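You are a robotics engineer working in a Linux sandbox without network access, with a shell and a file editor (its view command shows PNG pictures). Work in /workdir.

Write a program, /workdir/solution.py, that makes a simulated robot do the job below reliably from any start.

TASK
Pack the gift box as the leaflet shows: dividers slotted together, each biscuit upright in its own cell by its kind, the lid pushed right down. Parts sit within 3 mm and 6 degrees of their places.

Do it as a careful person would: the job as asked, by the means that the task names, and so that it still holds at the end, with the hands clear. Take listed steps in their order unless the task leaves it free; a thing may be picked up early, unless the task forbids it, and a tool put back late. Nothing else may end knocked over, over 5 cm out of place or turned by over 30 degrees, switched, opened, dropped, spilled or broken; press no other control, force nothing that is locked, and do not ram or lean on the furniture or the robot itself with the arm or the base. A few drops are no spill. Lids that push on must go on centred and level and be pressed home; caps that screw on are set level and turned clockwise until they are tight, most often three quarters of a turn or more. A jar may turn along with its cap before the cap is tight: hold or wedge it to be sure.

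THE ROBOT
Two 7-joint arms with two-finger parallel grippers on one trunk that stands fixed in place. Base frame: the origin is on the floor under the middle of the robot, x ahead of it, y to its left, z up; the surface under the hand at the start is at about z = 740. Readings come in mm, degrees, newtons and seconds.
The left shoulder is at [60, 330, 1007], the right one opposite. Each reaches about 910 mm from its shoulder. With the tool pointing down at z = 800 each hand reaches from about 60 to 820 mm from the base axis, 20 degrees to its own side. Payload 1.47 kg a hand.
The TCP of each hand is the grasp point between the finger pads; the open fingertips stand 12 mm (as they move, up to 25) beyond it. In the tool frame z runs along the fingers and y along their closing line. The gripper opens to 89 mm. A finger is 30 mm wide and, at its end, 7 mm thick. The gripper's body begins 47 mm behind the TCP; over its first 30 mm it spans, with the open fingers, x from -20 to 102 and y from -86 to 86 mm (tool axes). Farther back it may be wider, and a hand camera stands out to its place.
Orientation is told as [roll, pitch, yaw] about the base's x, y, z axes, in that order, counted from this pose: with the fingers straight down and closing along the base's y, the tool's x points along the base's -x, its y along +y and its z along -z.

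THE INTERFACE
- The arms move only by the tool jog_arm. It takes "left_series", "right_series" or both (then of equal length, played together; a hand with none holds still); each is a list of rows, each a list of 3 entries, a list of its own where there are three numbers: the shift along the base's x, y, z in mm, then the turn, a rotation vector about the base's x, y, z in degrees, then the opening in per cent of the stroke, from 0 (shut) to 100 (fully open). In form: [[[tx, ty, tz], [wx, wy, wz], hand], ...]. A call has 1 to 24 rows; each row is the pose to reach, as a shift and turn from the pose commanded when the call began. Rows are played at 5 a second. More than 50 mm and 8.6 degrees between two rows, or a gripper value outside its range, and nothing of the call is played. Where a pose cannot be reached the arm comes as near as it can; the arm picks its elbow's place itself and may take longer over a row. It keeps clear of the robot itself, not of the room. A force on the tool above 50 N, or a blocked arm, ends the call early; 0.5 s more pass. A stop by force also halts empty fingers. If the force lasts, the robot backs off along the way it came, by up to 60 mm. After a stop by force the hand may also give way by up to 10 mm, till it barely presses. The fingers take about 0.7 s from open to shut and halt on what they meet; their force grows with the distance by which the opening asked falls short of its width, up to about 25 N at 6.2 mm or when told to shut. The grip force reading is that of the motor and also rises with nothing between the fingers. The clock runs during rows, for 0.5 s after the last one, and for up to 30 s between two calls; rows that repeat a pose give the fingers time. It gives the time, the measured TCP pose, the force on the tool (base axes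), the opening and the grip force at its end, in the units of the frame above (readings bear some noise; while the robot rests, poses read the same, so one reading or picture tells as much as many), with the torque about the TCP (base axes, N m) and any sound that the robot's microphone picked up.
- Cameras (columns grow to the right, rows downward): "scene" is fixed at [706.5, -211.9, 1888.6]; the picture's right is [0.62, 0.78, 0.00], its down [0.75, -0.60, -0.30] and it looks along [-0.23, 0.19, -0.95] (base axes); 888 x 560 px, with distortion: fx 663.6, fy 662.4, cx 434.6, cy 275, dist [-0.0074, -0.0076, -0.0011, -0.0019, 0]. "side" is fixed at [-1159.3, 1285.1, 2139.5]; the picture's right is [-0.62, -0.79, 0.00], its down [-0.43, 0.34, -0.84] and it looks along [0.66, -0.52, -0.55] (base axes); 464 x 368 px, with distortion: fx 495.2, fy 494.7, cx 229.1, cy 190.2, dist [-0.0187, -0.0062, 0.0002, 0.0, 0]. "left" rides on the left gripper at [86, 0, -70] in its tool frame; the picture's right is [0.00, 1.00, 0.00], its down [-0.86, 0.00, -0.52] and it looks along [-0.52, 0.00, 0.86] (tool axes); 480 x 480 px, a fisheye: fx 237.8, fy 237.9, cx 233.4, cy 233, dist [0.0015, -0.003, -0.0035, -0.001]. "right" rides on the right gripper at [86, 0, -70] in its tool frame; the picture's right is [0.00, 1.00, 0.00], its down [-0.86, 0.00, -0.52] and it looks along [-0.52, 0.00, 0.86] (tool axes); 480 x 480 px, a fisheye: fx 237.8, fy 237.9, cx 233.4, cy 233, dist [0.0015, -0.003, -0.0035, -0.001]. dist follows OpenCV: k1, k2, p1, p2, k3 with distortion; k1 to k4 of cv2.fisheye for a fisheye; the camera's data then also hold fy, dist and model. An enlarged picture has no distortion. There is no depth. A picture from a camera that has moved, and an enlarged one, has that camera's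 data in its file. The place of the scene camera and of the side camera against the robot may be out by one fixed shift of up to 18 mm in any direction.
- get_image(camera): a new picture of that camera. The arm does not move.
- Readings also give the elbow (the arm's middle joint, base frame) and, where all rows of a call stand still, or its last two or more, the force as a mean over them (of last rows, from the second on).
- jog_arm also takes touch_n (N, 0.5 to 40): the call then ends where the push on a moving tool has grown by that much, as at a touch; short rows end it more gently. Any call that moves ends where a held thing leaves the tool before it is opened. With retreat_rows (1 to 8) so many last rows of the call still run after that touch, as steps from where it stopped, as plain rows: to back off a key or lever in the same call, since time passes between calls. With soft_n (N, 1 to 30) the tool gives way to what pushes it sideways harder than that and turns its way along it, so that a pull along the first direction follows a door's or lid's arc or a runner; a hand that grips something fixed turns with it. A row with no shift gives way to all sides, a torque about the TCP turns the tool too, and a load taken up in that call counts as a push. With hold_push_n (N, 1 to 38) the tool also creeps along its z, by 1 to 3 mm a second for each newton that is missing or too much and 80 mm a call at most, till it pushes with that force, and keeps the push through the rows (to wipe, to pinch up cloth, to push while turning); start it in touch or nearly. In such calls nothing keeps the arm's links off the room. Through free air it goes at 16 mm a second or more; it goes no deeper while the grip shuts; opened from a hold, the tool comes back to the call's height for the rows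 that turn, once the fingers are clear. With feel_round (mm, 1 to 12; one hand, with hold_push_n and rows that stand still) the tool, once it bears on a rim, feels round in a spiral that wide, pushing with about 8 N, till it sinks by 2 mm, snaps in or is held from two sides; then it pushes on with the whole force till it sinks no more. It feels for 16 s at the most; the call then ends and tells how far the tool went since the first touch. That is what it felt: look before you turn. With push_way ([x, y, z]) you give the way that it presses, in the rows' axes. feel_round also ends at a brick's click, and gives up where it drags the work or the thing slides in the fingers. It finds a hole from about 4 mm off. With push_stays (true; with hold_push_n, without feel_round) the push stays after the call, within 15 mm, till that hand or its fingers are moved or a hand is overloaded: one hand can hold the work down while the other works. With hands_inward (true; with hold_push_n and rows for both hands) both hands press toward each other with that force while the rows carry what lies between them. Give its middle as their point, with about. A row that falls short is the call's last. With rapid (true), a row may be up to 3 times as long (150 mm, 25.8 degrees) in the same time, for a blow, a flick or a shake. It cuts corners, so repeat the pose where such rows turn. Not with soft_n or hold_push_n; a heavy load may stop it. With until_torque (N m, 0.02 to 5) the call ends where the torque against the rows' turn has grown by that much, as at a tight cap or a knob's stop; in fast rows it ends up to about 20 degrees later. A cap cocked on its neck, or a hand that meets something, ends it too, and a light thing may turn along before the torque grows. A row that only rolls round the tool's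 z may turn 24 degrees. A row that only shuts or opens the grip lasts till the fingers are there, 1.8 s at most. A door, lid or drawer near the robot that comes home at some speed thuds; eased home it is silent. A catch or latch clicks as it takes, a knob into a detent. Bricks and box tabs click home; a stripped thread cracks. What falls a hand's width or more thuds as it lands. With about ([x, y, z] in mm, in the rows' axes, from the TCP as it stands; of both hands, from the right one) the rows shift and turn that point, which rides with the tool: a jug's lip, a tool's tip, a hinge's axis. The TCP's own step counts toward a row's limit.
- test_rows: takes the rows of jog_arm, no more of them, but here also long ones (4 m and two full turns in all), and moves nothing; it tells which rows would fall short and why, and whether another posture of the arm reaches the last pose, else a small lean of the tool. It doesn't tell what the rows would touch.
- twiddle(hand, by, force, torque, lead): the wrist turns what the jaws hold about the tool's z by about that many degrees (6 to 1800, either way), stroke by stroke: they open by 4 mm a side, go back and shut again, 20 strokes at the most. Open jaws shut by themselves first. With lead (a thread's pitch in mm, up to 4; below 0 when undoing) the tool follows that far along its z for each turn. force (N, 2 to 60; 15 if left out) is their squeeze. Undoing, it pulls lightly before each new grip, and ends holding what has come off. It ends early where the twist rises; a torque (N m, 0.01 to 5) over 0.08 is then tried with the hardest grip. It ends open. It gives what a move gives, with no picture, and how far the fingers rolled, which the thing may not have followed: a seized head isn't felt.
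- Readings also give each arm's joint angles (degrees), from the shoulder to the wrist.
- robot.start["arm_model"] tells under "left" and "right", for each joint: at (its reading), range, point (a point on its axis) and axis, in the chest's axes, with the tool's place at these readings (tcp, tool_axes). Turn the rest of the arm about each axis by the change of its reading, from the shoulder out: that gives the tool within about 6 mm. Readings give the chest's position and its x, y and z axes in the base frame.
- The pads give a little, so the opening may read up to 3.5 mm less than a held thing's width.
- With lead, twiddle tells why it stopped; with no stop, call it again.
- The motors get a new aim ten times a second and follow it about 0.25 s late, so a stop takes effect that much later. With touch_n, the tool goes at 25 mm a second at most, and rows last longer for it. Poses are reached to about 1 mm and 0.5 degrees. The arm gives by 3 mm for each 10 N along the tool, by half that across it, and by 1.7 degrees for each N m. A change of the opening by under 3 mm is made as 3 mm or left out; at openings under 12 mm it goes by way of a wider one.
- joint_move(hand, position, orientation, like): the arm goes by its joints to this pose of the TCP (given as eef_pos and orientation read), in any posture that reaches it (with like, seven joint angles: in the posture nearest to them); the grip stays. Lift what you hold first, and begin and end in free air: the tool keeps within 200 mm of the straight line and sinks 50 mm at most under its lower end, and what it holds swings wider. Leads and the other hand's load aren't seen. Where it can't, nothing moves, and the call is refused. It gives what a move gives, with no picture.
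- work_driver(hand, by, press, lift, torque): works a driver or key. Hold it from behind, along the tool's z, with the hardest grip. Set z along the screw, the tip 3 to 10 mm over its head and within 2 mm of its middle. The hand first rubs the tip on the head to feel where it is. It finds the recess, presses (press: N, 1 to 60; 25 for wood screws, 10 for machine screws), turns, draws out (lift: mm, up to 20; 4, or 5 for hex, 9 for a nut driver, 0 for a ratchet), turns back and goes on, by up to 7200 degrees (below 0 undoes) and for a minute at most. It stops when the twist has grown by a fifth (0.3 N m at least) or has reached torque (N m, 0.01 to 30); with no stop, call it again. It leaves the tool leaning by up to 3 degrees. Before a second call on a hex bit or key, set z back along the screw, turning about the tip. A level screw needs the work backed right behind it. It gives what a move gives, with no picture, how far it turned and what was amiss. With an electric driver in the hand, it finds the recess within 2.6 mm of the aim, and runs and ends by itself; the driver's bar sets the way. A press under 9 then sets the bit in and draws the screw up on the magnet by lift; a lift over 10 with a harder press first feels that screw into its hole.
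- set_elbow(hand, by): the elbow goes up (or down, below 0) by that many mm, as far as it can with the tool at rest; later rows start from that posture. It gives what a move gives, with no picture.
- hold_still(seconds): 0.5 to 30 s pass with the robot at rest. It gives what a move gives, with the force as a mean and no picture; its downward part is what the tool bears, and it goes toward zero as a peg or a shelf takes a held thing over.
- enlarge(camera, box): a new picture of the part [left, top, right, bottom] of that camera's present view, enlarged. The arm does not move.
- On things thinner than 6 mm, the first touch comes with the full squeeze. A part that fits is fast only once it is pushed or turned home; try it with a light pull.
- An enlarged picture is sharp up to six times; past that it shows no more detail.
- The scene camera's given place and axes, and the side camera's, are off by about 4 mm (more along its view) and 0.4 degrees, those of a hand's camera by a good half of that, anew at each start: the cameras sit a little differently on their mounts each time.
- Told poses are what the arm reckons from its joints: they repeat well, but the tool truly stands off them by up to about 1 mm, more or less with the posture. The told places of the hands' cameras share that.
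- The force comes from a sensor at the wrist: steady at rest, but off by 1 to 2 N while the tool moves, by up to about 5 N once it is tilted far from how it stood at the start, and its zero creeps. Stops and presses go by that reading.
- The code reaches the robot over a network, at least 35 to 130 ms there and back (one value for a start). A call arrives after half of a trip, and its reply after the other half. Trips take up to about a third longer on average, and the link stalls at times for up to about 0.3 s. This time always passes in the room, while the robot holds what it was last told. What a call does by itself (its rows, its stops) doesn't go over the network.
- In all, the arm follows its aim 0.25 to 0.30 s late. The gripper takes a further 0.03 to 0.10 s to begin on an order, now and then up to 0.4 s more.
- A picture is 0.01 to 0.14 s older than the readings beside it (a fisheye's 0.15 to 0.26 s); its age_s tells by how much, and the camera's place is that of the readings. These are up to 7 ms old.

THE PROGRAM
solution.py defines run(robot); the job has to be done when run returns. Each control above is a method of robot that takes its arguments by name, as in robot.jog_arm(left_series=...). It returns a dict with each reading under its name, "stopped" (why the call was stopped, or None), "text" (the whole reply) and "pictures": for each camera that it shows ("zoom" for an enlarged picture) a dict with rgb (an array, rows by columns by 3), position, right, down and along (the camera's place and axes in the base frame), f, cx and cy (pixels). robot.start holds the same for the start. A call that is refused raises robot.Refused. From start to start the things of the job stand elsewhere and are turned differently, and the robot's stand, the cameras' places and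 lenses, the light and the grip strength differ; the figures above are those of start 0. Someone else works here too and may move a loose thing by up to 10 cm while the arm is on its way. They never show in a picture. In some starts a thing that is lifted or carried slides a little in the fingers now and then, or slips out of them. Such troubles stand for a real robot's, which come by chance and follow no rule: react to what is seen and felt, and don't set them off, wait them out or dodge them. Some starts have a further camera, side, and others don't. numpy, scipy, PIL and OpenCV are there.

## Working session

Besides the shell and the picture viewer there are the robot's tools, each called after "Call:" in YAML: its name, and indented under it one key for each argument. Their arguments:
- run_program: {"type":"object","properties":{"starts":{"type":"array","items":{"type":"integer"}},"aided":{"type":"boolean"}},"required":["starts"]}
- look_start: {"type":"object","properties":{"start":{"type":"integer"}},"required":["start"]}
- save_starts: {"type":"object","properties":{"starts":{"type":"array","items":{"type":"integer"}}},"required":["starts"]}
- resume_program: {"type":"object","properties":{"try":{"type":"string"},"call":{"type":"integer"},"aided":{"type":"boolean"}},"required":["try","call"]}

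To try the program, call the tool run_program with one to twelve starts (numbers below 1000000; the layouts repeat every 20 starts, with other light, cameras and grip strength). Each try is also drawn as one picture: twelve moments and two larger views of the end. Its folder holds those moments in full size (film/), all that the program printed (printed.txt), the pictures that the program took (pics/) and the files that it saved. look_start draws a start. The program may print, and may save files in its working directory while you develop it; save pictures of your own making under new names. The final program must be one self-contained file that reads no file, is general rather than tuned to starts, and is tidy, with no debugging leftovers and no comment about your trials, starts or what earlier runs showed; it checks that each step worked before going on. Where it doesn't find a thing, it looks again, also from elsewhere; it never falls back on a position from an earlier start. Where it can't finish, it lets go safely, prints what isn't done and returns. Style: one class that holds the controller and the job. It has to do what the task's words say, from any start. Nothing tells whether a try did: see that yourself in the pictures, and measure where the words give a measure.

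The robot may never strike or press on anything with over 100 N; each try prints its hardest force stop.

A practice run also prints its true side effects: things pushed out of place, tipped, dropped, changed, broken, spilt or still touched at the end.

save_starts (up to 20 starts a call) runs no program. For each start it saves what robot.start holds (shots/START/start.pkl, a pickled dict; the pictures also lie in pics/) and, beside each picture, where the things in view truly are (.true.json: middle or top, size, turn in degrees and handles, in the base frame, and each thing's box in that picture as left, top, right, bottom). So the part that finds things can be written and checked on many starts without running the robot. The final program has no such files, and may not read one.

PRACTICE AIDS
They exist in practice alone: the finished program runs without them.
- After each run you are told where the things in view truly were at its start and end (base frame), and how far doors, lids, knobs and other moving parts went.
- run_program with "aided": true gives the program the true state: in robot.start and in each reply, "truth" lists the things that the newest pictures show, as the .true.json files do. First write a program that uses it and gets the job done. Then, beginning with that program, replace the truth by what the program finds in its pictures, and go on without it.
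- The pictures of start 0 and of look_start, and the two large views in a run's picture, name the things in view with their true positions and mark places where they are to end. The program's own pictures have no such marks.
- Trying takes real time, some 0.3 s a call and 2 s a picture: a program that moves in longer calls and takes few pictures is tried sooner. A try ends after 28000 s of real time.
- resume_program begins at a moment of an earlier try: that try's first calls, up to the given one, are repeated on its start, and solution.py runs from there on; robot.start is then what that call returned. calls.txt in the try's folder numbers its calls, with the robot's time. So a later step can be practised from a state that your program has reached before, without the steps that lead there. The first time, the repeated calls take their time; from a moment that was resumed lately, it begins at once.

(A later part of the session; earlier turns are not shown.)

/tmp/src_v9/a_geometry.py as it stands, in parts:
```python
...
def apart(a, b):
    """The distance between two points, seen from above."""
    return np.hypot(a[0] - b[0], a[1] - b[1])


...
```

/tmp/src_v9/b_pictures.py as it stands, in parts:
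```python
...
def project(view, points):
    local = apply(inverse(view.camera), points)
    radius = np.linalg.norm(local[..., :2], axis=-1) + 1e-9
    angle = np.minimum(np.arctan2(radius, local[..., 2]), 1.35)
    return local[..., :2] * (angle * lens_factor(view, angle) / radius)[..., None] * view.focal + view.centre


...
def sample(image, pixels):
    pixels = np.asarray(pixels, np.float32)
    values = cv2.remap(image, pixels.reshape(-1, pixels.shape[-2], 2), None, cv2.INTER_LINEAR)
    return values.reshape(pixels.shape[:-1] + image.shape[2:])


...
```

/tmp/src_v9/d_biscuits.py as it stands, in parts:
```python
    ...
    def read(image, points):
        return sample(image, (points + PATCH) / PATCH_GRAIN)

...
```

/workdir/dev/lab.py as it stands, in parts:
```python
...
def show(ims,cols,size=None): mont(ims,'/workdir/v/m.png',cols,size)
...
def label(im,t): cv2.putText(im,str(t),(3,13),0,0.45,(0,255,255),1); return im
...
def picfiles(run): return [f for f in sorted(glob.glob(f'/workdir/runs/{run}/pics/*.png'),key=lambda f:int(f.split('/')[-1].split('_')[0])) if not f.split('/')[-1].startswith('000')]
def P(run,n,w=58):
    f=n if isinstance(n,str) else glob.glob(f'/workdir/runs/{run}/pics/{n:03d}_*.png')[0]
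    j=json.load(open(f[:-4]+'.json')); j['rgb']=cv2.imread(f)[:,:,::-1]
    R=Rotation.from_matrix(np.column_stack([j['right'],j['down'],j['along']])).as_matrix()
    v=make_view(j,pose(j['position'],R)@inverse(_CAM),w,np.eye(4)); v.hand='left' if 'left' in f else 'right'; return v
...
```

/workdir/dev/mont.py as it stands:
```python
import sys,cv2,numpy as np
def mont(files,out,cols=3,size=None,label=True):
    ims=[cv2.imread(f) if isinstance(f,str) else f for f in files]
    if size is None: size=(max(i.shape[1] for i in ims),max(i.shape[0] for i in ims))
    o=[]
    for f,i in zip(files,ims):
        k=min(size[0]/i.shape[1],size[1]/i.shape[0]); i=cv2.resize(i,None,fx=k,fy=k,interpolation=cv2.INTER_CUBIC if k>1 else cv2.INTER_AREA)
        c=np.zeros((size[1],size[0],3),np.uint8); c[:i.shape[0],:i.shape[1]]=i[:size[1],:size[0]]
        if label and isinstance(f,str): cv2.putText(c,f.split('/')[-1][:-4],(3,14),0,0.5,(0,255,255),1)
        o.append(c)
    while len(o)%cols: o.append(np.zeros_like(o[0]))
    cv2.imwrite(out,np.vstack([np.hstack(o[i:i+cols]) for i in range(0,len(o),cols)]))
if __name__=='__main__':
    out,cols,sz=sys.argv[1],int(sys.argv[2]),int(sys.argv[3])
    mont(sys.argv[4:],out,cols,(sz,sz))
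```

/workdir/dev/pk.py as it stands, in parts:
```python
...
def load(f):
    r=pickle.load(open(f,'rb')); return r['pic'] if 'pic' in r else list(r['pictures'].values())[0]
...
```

View /workdir/v/m.png

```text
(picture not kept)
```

```bash
cd /workdir; cp -r src /tmp/src_v9; cat dev/build.sh dev/tail.py dev/ed.py dev/p_bis2.py dev/x_drops.py dev/x_cap.py dev/judge.py
```

```text
#!/bin/bash
# build.sh final | dev [extra file]
cd /workdir
if [ "$1" = final ]; then cat src/[a-z]_*.py > solution.py; else cat src/[a-z]_*.py dev/tail.py $2 > solution.py; fi
python3 -m py_compile solution.py && wc -l solution.py


# ======================= development only =======================
import pickle as _pk, functools as _ft, sys as _sys, traceback as _tb
np.set_printoptions(suppress=True, precision=2, linewidth=200)
_LOG = open('log.txt', 'w', buffering=1)
_P = [None]
def _log(*a): print('%6.1f' % _P[0].now['time'], *a, file=_LOG)
def _fmt(x):
    if isinstance(x, np.ndarray) and x.shape == (4, 4):
        return 'T(%.1f %.1f %.1f|%.1f t%.1f)' % (*x[:3, 3], heading(x) if x[2, 2] > 0.01 else tool_yaw(x), np.degrees(np.arccos(min(1, abs(x[2, 2])))))
    if isinstance(x, SimpleNamespace):
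        if hasattr(x, 'rgb'): return 'v%s' % getattr(x, 'n', '?')
        if hasattr(x, 'frame'): return 'D(%s s%.2f b%.2f)' % (_fmt(x.frame), getattr(x, 'score', 0), getattr(x, 'breadth', 0))
        if hasattr(x, 'score'): return 'B(%s %s t%.0f s%.2f)' % (x.kind, x.place.round(1), angle_between(x.axis, UP), x.score)
        if hasattr(x, 'outline'): return 'S%d' % (2 * x.size[0]) if hasattr(x, 'size') else 'plate'
        if hasattr(x, 'place'): return 'R(%s)' % x.place.round(1)
    if isinstance(x, (list, tuple)): return '[' + ' '.join(_fmt(y) for y in x[:14]) + ']'
    if isinstance(x, np.ndarray): return str(x.round(1)).replace('\n', '') if x.size < 10 else 'arr'
    if isinstance(x, float): return '%.2f' % x
    return str(x)
def _wrap(f, name, method, enter=True):
    if isinstance(f, staticmethod): return f
    @_ft.wraps(f)
    def g(*a, **k):
        b = a[1:] if method else a
        if enter: _log('>', name, *map(_fmt, b))
        try: r = f(*a, **k)
        except Exception as e:
            if name.startswith(('pack_', 'get_ready')): _log(_tb.format_exc() if not isinstance(e, RuntimeError) else 'ERROR %s' % e)
            raise
        _log('<' if enter else ' ', name, *([] if enter else map(_fmt, b[:3])), '=', _fmt(r))
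        return r
    return g
_QUIET = set('tool width holds play way move feel grip rise travel stops park easiest either_way look effort awkwardness missed lies_free middle obstacles seek_lid find clamp close_in lift look_from look_down look_over view_box pack is_loose seated best_grip pinch put_back light_push'.split())
for _n, _f in list(vars(Packer).items()):
    if callable(_f) and not _n.startswith('_') and _n not in _QUIET: setattr(Packer, _n, _wrap(_f, _n, True))
for _n in ('fit_shape', 'size_up_biscuit', 'seek_frame', 'seek_biscuits', 'seek_dividers', 'size_up_divider', 'seated_biscuit', 'seek_change'):
    globals()[_n] = _wrap(globals()[_n], _n, False, False)
_fm = fit_mount
def fit_mount(*a):
    r = _fm(*a); _log('  mount', r[0][:3, 3], Rotation.from_matrix(r[0][:3, :3]).as_rotvec(degrees=True), _fmt(r[1]), round(r[2], 2)); return r
class _Robot:
    def __init__(s, r): s.r = r; s.start = r.start; s.Refused = r.Refused; s.pic = None; s.calls = 0
    def __getattr__(s, n):
        def g(**k):
            s.calls += 1
            r = getattr(s.r, n)(**k)
            if n == 'get_image': s.pic = r
            if n in ('jog_arm', 'joint_move'):
                h = k.get('hand') or ('left' if 'left_series' in k else 'right')
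                snd = [l[:90] for l in r['text'].split('\n') if any(w in l for w in ('thud', 'click', 'crack', 'short'))]
                if r['stopped'] or snd or 'touch_n' in k:
                    _log('  call', s.calls, h, r[h + '_eef_pos'], r[h + '_orientation'], 'F', r[h + '_force'], 'M', r[h + '_moment'], 'w', r[h + '_grip_width'], (r['stopped'] or '')[:120], *snd)
            return r
        return g
_look = Packer.look
_N = [0]
_LAST = {}
def _inhand(s, hand, r):
    if not s.holds(hand) or not r.get('truth'): return []
    T = s.tool(hand)
    t = min(r['truth'], key=lambda t: np.linalg.norm(t['centre'] - apply(T, (0, 0, 28))))
    return ['HELD', t['name'][:9], apply(inverse(T), t['centre']).round(1), 'yaw', round(wrap(t['yaw'] - tool_yaw(T), 180), 1), 'tilt', t['tilt'], 'F', s.now[hand + '_gripper_force']]
def _look2(s, hand):
    v = _look(s, hand); _N[0] += 1; v.n = _N[0]; r = s.robot.pic
    _pk.dump(dict(pic=r['pictures'][hand], truth=r.get('truth'), now={k: x for k, x in s.now.items() if k.startswith(hand)}, hand=hand, mount=s.mount[hand], box=s.box, leaflet=s.leaflet, slots=list(s.slots)), open('v%d.pkl' % v.n, 'wb'))
    _log('  look v%d' % v.n, 'call', s.robot.calls, hand, _fmt(v.tool), 'w', s.width(hand), 'J3 %.0f' % s.now[hand + '_joint angles'][2], *_inhand(s, hand, r))
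    return v
Packer.look = _look2
def _new(robot):
    p = Packer(_Robot(robot)); _P[0] = p
    return p
def run(robot):
    p = _new(robot)
    try: p.pack()
    except Exception: _tb.print_exc(); _log(_tb.format_exc())
def sub(f,a,b):
    f='/workdir/src/'+{'a':'a_geometry','b':'b_pictures','c':'c_shapes','d':'d_biscuits','e':'e_dividers','g':'g_packer'}.get(f,f)+'.py'
    s=open(f).read(); assert s.count(a)==1,(f,a,s.count(a)); open(f,'w').write(s.replace(a,b))
def between(f,a,b,new):
    f='/workdir/src/'+{'a':'a_geometry','b':'b_pictures','c':'c_shapes','d':'d_biscuits','e':'e_dividers','g':'g_packer'}.get(f,f)+'.py'
    s=open(f).read(); assert s.count(a)==1,(a,s.count(a)); i=s.index(a); j=len(s) if b is None else s.index(b,i+1); open(f,'w').write(s[:i]+new+s[j:])
def run(robot):
    p = _new(robot); n = _layout(p); _log('LAYOUT', n)
    plans = {0: {1: -1.0, 5: 0.25, 10: 0.6}, 1: {2: -0.7, 6: 0.4, 11: 0.8}, 3: {3: -1.0, 7: 0.15, 12: 0.5}, 4: {1: 0.2, 5: -1.0, 9: 0.7},
             5: {2: -0.9, 4: 0.5, 13: 0.9}, 7: {1: -0.5, 8: 0.3, 12: 0.65}, 8: {3: 0.1, 6: -1.0, 10: 0.55}, 11: {1: 0.35, 4: -1.0, 13: 0.75},
             13: {2: -1.0, 3: -1.0, 9: 0.45}, 16: {4: 0.2, 7: -0.8, 11: 0.6}, 18: {1: -1.0, 6: 0.5, 12: 0.85}, 12: {3: -1.0, 8: 0.3, 14: 0.7}}
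    for c, share in plans.get(n, {}).items(): _PLAN['biscuits', c] = share
    p.pack()


_BOXES = [(531,58),(475,105),(475,91),(484,-52),(452,55),(512,45),(503,29),(506,16),(430,90),(572,84),(581,-1),(535,14),(485,6),(423,53),(553,107),(537,-21),(538,48),(485,-59),(477,-34),(506,102)]
def _layout(p):
    c = [t['centre'] for t in p.now['truth'] if t['name'] == 'gift box'][0]
    return int(np.argmin([apart(c, b) for b in _BOXES]))
_PLAN = {}      # (stage, count of lifts in that stage) -> share of the carry, or -1 for the lift
_COUNT = {}
_DUE = [None]
_ga = _Robot.__getattr__
def _getattr(s, n):
    g = _ga(s, n)
    if n != 'jog_arm': return g
    def h(**k):
        p = _P[0]; hand = 'left' if 'left_series' in k else 'right'; rows = k[hand + '_series']
        if _DUE[0] is None or _DUE[0][0] != hand or not p.holds(hand) or len(rows) < 3 or 'touch_n' in k: return g(**k)
        share = _DUE[0][1]; _DUE[0] = None
        i = min(int(round(share * (len(rows) - 2))), len(rows) - 2, 20); wide = 100 * (p.width(hand) + 6) / STROKE
        k[hand + '_series'] = rows[:i] + [[*r[:2], wide] for r in rows[i:i + 2]] + [[*rows[i + 1][:2], wide], rows[i + 1]]
        r = g(**k); r = dict(r); r['stopped'] = 'injected drop'; _log('DROP', hand, share, r[hand + '_eef_pos'])
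        return r
    return h
_Robot.__getattr__ = _getattr
_lift = Packer.lift
def _lift2(s, hand, part, height=CARRY):
    stage = s.to_do[0]; c = _COUNT[stage] = _COUNT.get(stage, 0) + 1
    share = _PLAN.get((stage, c))
    if share is not None and share < 0: _DUE[0] = (hand, -share)
    r = _lift(s, hand, part, height)
    _DUE[0] = (hand, share) if share is not None and share >= 0 and r is not None else None
    return r
Packer.lift = _lift2


_CAP = [1500]
_play0 = Packer.play
def _play_capped(s, *a, **k):
    if s.now['time'] > _CAP[0]:
        _CAP[0] = 1e9; _log('ERROR time cap'); raise RuntimeError('time cap')
    return _play0(s, *a, **k)
Packer.play = _play_capped
# offsets of the true end places from the leaflet's places, in the true box's frame
import sys, numpy as np
C={'c':[(78,52),(78,-52),(-78,52),(-78,-52)],'v':[(78,0),(-78,0),(26,52),(-26,-52)],'p':[(-26,52),(26,-52),(26,0),(-26,0)],'L':[(0,26),(0,-26)],'S':[(0,0),(52,0),(-52,0)]}
K='LLSSScvpcvppvcp'
for line in sys.stdin:
    w=line.split()
    if not w: continue
    n=np.array(w[1:],float); b,yaw,P=n[:2],n[2],n[3:].reshape(-1,2); out=[]
    for y in yaw+np.linspace(-.5,.5,11):
        a=np.radians(y); Q=(P-b)@np.array([[np.cos(a),-np.sin(a)],[np.sin(a),np.cos(a)]])
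        out.append(np.array([min(np.hypot(*(q-c)) for c in C[k]) for q,k in zip(Q,K)]))
    e=min(out,key=lambda e:(e**2).sum())
    print(w[0],'dividers max %.1f'%e[:5].max(),'biscuits',' '.join('%.1f'%x for x in sorted(e[5:])[::-1][:3]),'n',len(e))
```

```bash
cd /workdir && cat src/c_shapes.py src/e_dividers.py
```

```text
# ---------------------------------------------------------------- box, lid, leaflet

def oblong(size, profile):
    """The magenta box or lid, with its frame under its middle; profile lists its side's corners as (inset, height)."""
    def outline(eye):
        for out, way, half, reach in ((X, Y, size[0], size[1] - 7), (Y, X, size[1], size[0] - 7)):
            for sign in (1, -1):
                inset, height = max(profile, key=lambda p: (half - p[0] - sign * eye @ out) / (eye[2] - p[1]))
                for step in np.linspace(-reach, reach, int(reach / 1.5)):
                    yield sign * out * (half - inset) + way * step + UP * height, way, sign * out

    return SimpleNamespace(size=size, outline=outline, tint=1)


def plate(length):
    """A yellow divider, with its frame in its middle."""
    def outline(eye):
        for way, first, second in ((X, Y, UP), (UP, X, Y), (Y, UP, X)):
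            reach = max(half @ way - 4, 0.4)
            for a, b in product((first, -first), (second, -second)):
                if (eye @ a > half @ first) != (eye @ b > half @ second):
                    for step in np.linspace(-reach, reach, max(int(reach / 1.5), 5)):
                        yield (a + b) * half + way * step, way, b if eye @ a > half @ first else a

    half = np.array([length, DIVIDER_THICKNESS, DIVIDER_HEIGHT]) / 2
    return SimpleNamespace(outline=outline, tint=-1)


BOX_SHAPE = oblong(BOX, [(0, 0), (0, BOX[2] - 1.7), (1, BOX[2])])
LID_SHAPE = oblong(LID, [(0, 0), (0, LID[2])])


def trace(view, form, frame, reach):
    """Seeks the step in tint within reach pixels of each point of a shape's silhouette."""
    points, along, outward = map(np.array, zip(*form.outline(apply(inverse(frame), view.eye))))
    pixels = project(view, apply(frame, points))
    tangent = unit(project(view, apply(frame, points + along)) - pixels)
    normal = tangent[:, ::-1] * [-1, 1]
    normal *= np.sign(np.sum((project(view, apply(frame, points + outward)) - pixels) * normal, 1))[:, None]
    steps = np.arange(-reach - 2, reach + 2.01, 0.25)
    lines = pixels[:, None] + normal[:, None] * steps[:, None]
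    rgb = np.mean([sample(view.rgb, lines + tangent[:, None] * side) for side in (-0.6, 0, 0.6)], 0)
    tint = np.clip(form.tint * colours(rgb)[..., 2], -0.12, 0.55)
    ink = form.tint * rgb @ [1, -2, 1]
    steps, drop, slope = steps[8:-8], tint[:, 2:-14] - tint[:, 14:-2], ink[:, 5:-11] - ink[:, 11:-5]
    coarse = np.argmax(drop * (1 - 0.4 * (steps / reach) ** 2), 1)
    fine = np.argmax(np.where(np.abs(steps - steps[coarse, None]) <= 1.5, slope, 0), 1).clip(2, len(steps) - 3)
    index = np.arange(len(points))
    before, peak, after = (slope[index, fine + k] for k in (-2, 0, 2))
    offset = steps[fine] + 0.5 * np.clip(0.5 * (before - after) / np.minimum(before - 2 * peak + after, -1e-6), -1, 1)
    seen = np.min([sample(view.free, pixels + normal * k) for k in (-2, 0, 2.5)], 0) > 0.5
    found = seen & (drop[index, coarse] > (0.17 if form.tint > 0 else 0.12)) & (peak >= np.maximum(before, after))
    return SimpleNamespace(points=points[found], along=along[found], seen=points[seen], seen_along=along[seen],
                           rays=sight(view, pixels + normal * offset[:, None])[found] @ view.camera[:3, :3])


def misfit(edges, camera, frame):
    """By how many pixels the traced edges miss the shape."""
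    local = inverse(camera) @ frame
    planes = unit(np.cross(apply(local, edges.points), edges.along @ local[:3, :3].T))
    return 238 * np.sum(planes * edges.rays, 1)


def tamed(errors):
    """Errors in pixels, shrunk where they are large, so that stray edges count for little."""
    return 0.5 * np.arcsinh(errors / 0.5)


def fit_shape(views, form, frame, spread, reaches=(8, 4, 2)):
    """Fits a shape to its edges. spread tells how far it may be off in each of its own six freedoms.

    Returns its frame, or None where the pictures don't bear it out."""
    spread = np.array(spread, float)
    free = np.flatnonzero(spread)
    change = np.zeros(6)

    def errors(values):
        change[free] = values
        moved = frame @ twist(*change)
        return np.concatenate([tamed(misfit(t, v.camera, moved)) for t, v in zip(traces, views)] + [values / spread[free]])

    for reach in reaches:
        traces = [trace(view, form, frame @ twist(*change), reach) for view in views]
        result = least_squares(errors, change[free])
        change[free] = result.x
    seen = np.vstack([t.seen_along for t in traces]).sum(0)
    fitting = np.vstack([t.along for t in traces])[np.abs(result.fun[:-len(free)]) < tamed(1.2)].sum(0)
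    ends_missing = spread[0] and fitting[1:].sum() < max(2, 0.2 * seen[1:].sum())
    if ends_missing or fitting.sum() < 0.4 * seen.sum() or fitting[0] < 15:
        return None
    return frame @ twist(*change)


def fit_mount(views, box):
    """Finds how the camera sits on the hand from views of the box; returns that, the box and the share of edges that fit."""
    values = np.zeros(9)

    def unpack(x):
        return twist(*x[:6]), box @ level(x[6], x[7], 0, x[8])

    def errors(x):
        mount, frame = unpack(x)
        return np.concatenate([misfit(t, v.told @ mount, frame) for t, v in zip(traces, views)]
                              + [x[:3] / 2, x[3:6] / 0.1])

    for reach in (9, 4, 2):
        mount, frame = unpack(values)
        for view in views:
            view.camera = view.told @ mount
        traces = [trace(view, BOX_SHAPE, frame, reach) for view in views]
        values = least_squares(errors, values, loss='soft_l1', f_scale=0.3).x
    mount, frame = unpack(values)
    share = min(np.sum(np.abs(misfit(t, v.told @ mount, frame)) < 1) / max(len(t.seen), 1) for t, v in zip(traces, views))
    return mount, frame, share


def seek_frame(view, lid, base=TABLE):
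    """Finds the box, or the lid, which looks like it but has a ribbon, anywhere in a view and at about this height."""
    form = LID_SHAPE if lid else BOX_SHAPE
    top, band, grain = form.size[2], 16 if lid else 4, 3
    magenta = 0
    for height, weight in ((top - 1, 0.6), (top - 6 if lid else 8, 0.4)):
        points, colour, seen = plan(view, base + height, view.eye, 450, grain)
        magenta = magenta + weight * np.where(seen, ramp(colour[..., 2], 0.15, 0.5), 0.4)
    x, y = np.meshgrid(*[np.arange(-48, 49) * grain] * 2)
    candidates = []
    for yaw in range(0, 180, 3):
        local = apply(level(0, 0, 0, -yaw), np.dstack([x, y, 0 * x]))
        ring = np.abs(np.max(np.abs(local[..., :2]) - form.size[:2], -1) + band / 2) < band / 2
        score = cv2.matchTemplate(np.float32(magenta), np.float32(ring / ring.sum()), cv2.TM_CCORR)
        for _ in range(2):
            _, best, _, (column, row) = cv2.minMaxLoc(score)
            candidates.append((best, *points[row + 48, column + 48, :2], yaw))
            cv2.circle(score, (column, row), 40, 0, -1)
    tried = []
    for best, x, y, yaw in sorted(candidates, reverse=True):
        if best < 0.55 or len(tried) == 5:
            break
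        if any(apart((x, y), other) < 12 and abs(wrap(yaw - other[2], 180)) < 5 for other in tried):
            continue
        tried.append((x, y, yaw))
        frame = fit_shape([view], form, level(x, y, base, yaw), (20, 20, 15, 8 * lid, 8 * lid, 10), (12, 8, 4, 2))
        if frame is not None and ribboned(view, form, frame) == lid and (lid or abs(frame[2, 3] - TABLE) < 13):
            return frame
    return None


def ribboned(view, form, frame):
    """Whether a ribbon crosses the long sides near their middle."""
    spots = [(x, side * (form.size[1] - 2), form.size[2]) for side in (1, -1) for x in range(-30, 31, 2)]
    pixels = project(view, apply(frame, spots))
    return bool(np.sum((colours(sample(view.rgb, pixels))[:, 2] < 0) & (sample(view.free, pixels) > 0.5)) >= 4)


def within(frame, half, points, margin=0):
    """Which points lie over an oblong."""
    return np.all(np.abs(apply(inverse(frame), points)[..., :2]) < np.add(half[:2], margin), -1)


def seek_leaflet(views, box):
    """Points all over the leaflet's stand, with a margin at its ends; it rises from a long white edge on the table."""
    paper = False
    for view in views:
        points, colour, seen = plan(view, TABLE + 1, box[:3, 3], 560, 3)
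        wood = np.median(colour[seen & within(box, BOX, points, 60) & ~within(box, BOX, points, 20)], 0)
        white = colour[..., 0] - wood[0] - 0.6 * (colour[..., 1] - wood[1])
        paper = paper | (seen & (white > 0.55) & (np.abs(colour[..., 2]) < 0.2) & ~within(box, BOX, points, 3))
    x, y = np.meshgrid(*[np.arange(-75, 76) * 3] * 2)
    edges = []
    for yaw in range(-40, 41, 2):
        local = apply(level(0, 0, 0, -yaw), np.dstack([x, y, 0 * x]))
        step = np.sign(local[..., 0]) * np.exp(-np.abs(local[..., 0]) / 12) * (np.abs(local[..., 1]) < LEAFLET_WIDTH / 2)
        score = cv2.filter2D(np.float32(paper), -1, step / step.clip(0).sum(), borderType=cv2.BORDER_CONSTANT)
        _, best, _, (column, row) = cv2.minMaxLoc(score * (points[..., 0] > box[0, 3] + 90))
        edges.append((best, *points[row, column, :2], yaw))
    best, x, y, yaw = max(edges)
    points = [a * LEAFLET_SIDE[1] + b * LEAFLET_SIDE[2] + Y * along * (LEAFLET_WIDTH / 2 + 15)
              for a in np.linspace(0, 1, 23) for b in np.linspace(0, 1, 14) for along in np.linspace(-1, 1, 34)
              if a * b == 0 or (abs(along) == 1 and a + b <= 1)]
    return apply(level(x, y, TABLE, yaw), points) if best > 0.3 else None


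def covers(points, eye, place):
    """Whether a thing, given by points all over it, lies in the line of sight to a place."""
    ray = unit(place - eye)
    return np.linalg.norm(np.cross(points - eye, ray), axis=1).min(initial=1000) < 10


def hide_lid(view, lid):
    """Takes what a lid's frame and ribbon cover out of a view; its window stays."""
    rows, columns = np.indices(view.free.shape)
    rays = sight(view, np.dstack([columns, rows])) @ lid[:3, :3]
    eye = apply(inverse(lid), view.eye)
    top, bottom = (np.abs(eye + rays * (height - eye[2]) / np.minimum(rays[..., 2:], -1e-3))[..., :2]
                   for height in (LID[2], 0))
    window = np.all(top < WINDOW - 2, -1) & (top[..., 0] > 11) & np.all(bottom < LID[:2] - 6, -1)
    beside = np.any(top > LID[:2] + 2, -1) & np.any(bottom > LID[:2] + 2, -1)
    view.free *= window | beside


def rim_points(frame, half, heights):
    """Points round an oblong at these heights."""
    points = [(a, b) for a in np.linspace(-1, 1, 27) for b in (-1, 1)]
    points += [point[::-1] for point in points]
    return apply(frame, [(a * half[0], b * half[1], z) for a, b in points for z in heights])


# ---------------------------------------------------------------- loose dividers

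def yellowness(colour):
    return ramp(colour[..., 2], -0.04, -0.2) * ramp(colour[..., 1], -0.3, 0)


def seek_dividers(view, length, height=TRAY + DIVIDER_HEIGHT / 2):
    """Yellow strips as long as a divider: the frame at the middle of each, how well it suits and how broad it is."""
    grain = 2
    points, colour, seen = plan(view, height, view.eye, 360, grain)
    yellow, cells = np.float32(yellowness(colour) * seen), length / grain
    candidates = []
    for yaw in np.arange(0, 180, 1.5):
        turn = cv2.getRotationMatrix2D((len(yellow) // 2,) * 2, yaw, 1)
        turned, places = (cv2.warpAffine(np.float32(image), turn, yellow.shape) for image in (yellow, points))
        pieces, spots, broad = (cv2.blur(turned, size) for size in ((11, 1), (5, 3), (int(cells) | 1, 13)))
        line = np.sort([np.roll(pieces, round(share * cells), 1) for share in np.linspace(-0.41, 0.41, 8)], 0)[:2].mean(0)
        beyond = np.maximum(*(np.roll(spots, side * round(0.53 * cells + 3), 1) for side in (1, -1)))
        score = line + 0.2 * broad - 0.5 * beyond
        for peak in zip(*np.nonzero((score > 0.55) & (score == cv2.dilate(score, np.ones((9, 31)))))):
            candidates.append(SimpleNamespace(place=places[peak], frame=level(*places[peak], yaw),
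                                              score=score[peak], breadth=broad[peak]))
    strips = []
    for strip in sorted(candidates, key=lambda strip: -strip.score):
        if not any(lies_along(strip.frame, other.frame, 14) for other in strips):
            strips.append(strip)
    return strips


def lies_along(frame, other, distance):
    """Whether one strip lies on the line of another."""
    return within(other, (80, distance), frame[:3, 3]) and abs(frame[:3, 0] @ other[:3, 0]) > np.cos(np.radians(20))


def fit_divider(views, length, frame):
    """Searches for a divider round a frame; returns the best frame and its score."""
    def moved(tries):
        turns = Rotation.from_matrix(frame[:3, :3]) * Rotation.from_euler('xyz', tries[..., 3:], degrees=True)
        return apply(frame, tries[..., :3]), turns.as_matrix()

    def step(view, image, points, outward):
        inner, outer = (sample(image, project(view, points + outward * k)) for k in (-1, 1))
        return np.mean(np.tanh((outer[..., 1] - inner[..., 1]) / 0.2) * inner[..., 2] * outer[..., 2], 1)

    def score(tries):
        middle, axes = moved(tries)
        middle, along, normal, up = (part[:, None] for part in (middle, *axes.transpose(2, 0, 1)))
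        line = middle + np.linspace(-0.47, 0.47, 14)[:, None] * length * along
        across = middle + np.array([[-8], [0], [8]]) * up
        total = 0
        for view, image in zip(views, images):
            out = unit(np.cross(along, view.eye - middle))
            corner = sum(np.sign(np.sum(out * way, -1, keepdims=True)) * way * size / 2
                         for way, size in ((normal, DIVIDER_THICKNESS), (up, DIVIDER_HEIGHT)))
            face = sample(image, project(view, np.hstack([line + up * 7, line - up * 7])))
            total = total + 0.3 * np.mean(face[..., 0] * face[..., 2], 1)
            for side in (1, -1):
                total += 0.25 * step(view, image, line + side * corner, side * 1.5 * out)
                total += 0.1 * step(view, image, across + side * along * length / 2, side * 2.5 * along)
        return total / len(views)

    images = [np.float32(np.dstack([yellowness(colour), colour[..., 2].clip(-0.5, 0), view.free]))
              for view in views for colour in [colours(view.rgb)]]
    best, worth = search(score, np.zeros(6), np.diag([9, 6, 6, 20, 4, 3]), 14)
    return pose(*moved(best)), worth


def slot_depth(views, length, frame):
    """How plainly a divider's slots show where they belong in this frame."""
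    spots, side = ((-52, 0, 52), 1) if length == LONG else ((-26, 26), -1)
    points = apply(frame, [[[(x + beside, 0, side * z) for z in (5, 7, 9, 11)] for x in spots] for beside in (0, -6, 6)])
    steps = []
    for view in views:
        slot, *beside = colours(sample(view.rgb, project(view, points))) * CONTRAST
        steps.append(np.linalg.norm(slot - beside, axis=-1).min(0).mean(-1))
    return np.max(steps, 0).min()


def shows_whole(views, length, frame):
    """Whether each sixth of a divider's length shows: by its edges or, if it has fallen, by its yellow face."""
    traces = [trace(view, plate(length), frame, 2) for view in views]
    fitting = [t.points[np.abs(misfit(t, v.camera, frame)) < 1.2] for t, v in zip(traces, views)]
    fitting, seen = (np.histogram(np.vstack(points)[:, 0], 6, (-length / 2, length / 2))[0]
                     for points in (fitting, [t.seen for t in traces]))
    face = apply(frame, list(product(np.linspace(-0.47, 0.47, 24) * length, [0], (-7, 0, 7))))
    yellow = np.mean([yellowness(colours(sample(view.rgb, project(view, face)))) for view in views], 0)
    return np.all((fitting >= 0.17 * seen + 2) | (yellow.reshape(6, -1).mean(1) > 0.75) & (abs(frame[2, 2]) < 0.9))


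def settle_divider(views, length, frame):
    return fit_shape(views, plate(length), frame, (5, 5, 5, 20, 3, 3), (5, 3, 2))


def size_up_divider(views, length, rough):
    """A divider's frame from close views, however it lies, with z toward its top edge. None if it isn't there."""
    fits = [fit_divider(views, length, rough @ twist(about_x=roll)) for roll in range(0, 180, 45)]
    for frame, _ in sorted(fits, key=lambda fit: -fit[1]):
        frame = settle_divider(views, length, frame)
        if frame is not None and shows_whole(views, length, frame):
            frame = max(frame, frame @ twist(about_x=180), key=lambda frame: slot_depth(views, length, frame))
            if slot_depth(views, length, frame) > 0.4:
                return frame
    return None


def crowding(views, tool, width, opening):
    """The share of the fingers' room, beside a divider this wide, that looks yellow or magenta in all views."""
    aside = np.outer((1, -1), np.arange(width / 2 + 2.5, opening / 2 + 10, 1.5)).ravel()
    points = apply(tool, list(product(range(-17, 18, 5), aside, fingertip(opening) - np.arange(0, 22, 4))))
    taken = 1
    for view in views:
        pixels = project(view, points)
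        colour = colours(sample(view.rgb, pixels))
        taken = np.minimum(taken, yellowness(colour) + ramp(colour[:, 2], 0.25, 0.5) + 1 - sample(view.free, pixels))
    return taken.mean()
```

```bash
cd /workdir && cat > /tmp/c.py <<'E'
exec(open('/workdir/dev/lab.py').read())
BOXES = [(531,58),(475,105),(475,91),(484,-52),(452,55),(512,45),(503,29),(506,16),(430,90),(572,84),(581,-1),(535,14),(485,6),(423,53),(553,107),(537,-21),(538,48),(485,-59),(477,-34),(506,102)]
ims=[]
for s in range(300,320):
    run=glob.glob(f'/workdir/runs/03[23]_start{s}')[0].split('/')[-1]
    for f in picfiles(run):
        j=json.load(open(f[:-4]+'.json'))
        if apart(j['position'],(420,-270))<8 and j['position'][2]>1100: break
    v=P(run,f,20); bx,by=BOXES[s%20]
    y,x=np.meshgrid(by-np.arange(100,800,2.),np.arange(850,150,-2.))
    im=sample(v.rgb,project(v,np.dstack([x,y,0*x+745])))[:,:,::-1].clip(0,255).astype(np.uint8).copy()
    for d in (300,400,500,600): cv2.line(im,((d-100)//2,0),((d-100)//2,350),(0,255,255),1)
    ims.append(label(im,'%d y%d'%(s,by)))
show(ims,5)
E
python3 /tmp/c.py
```

```text
(no output)
```

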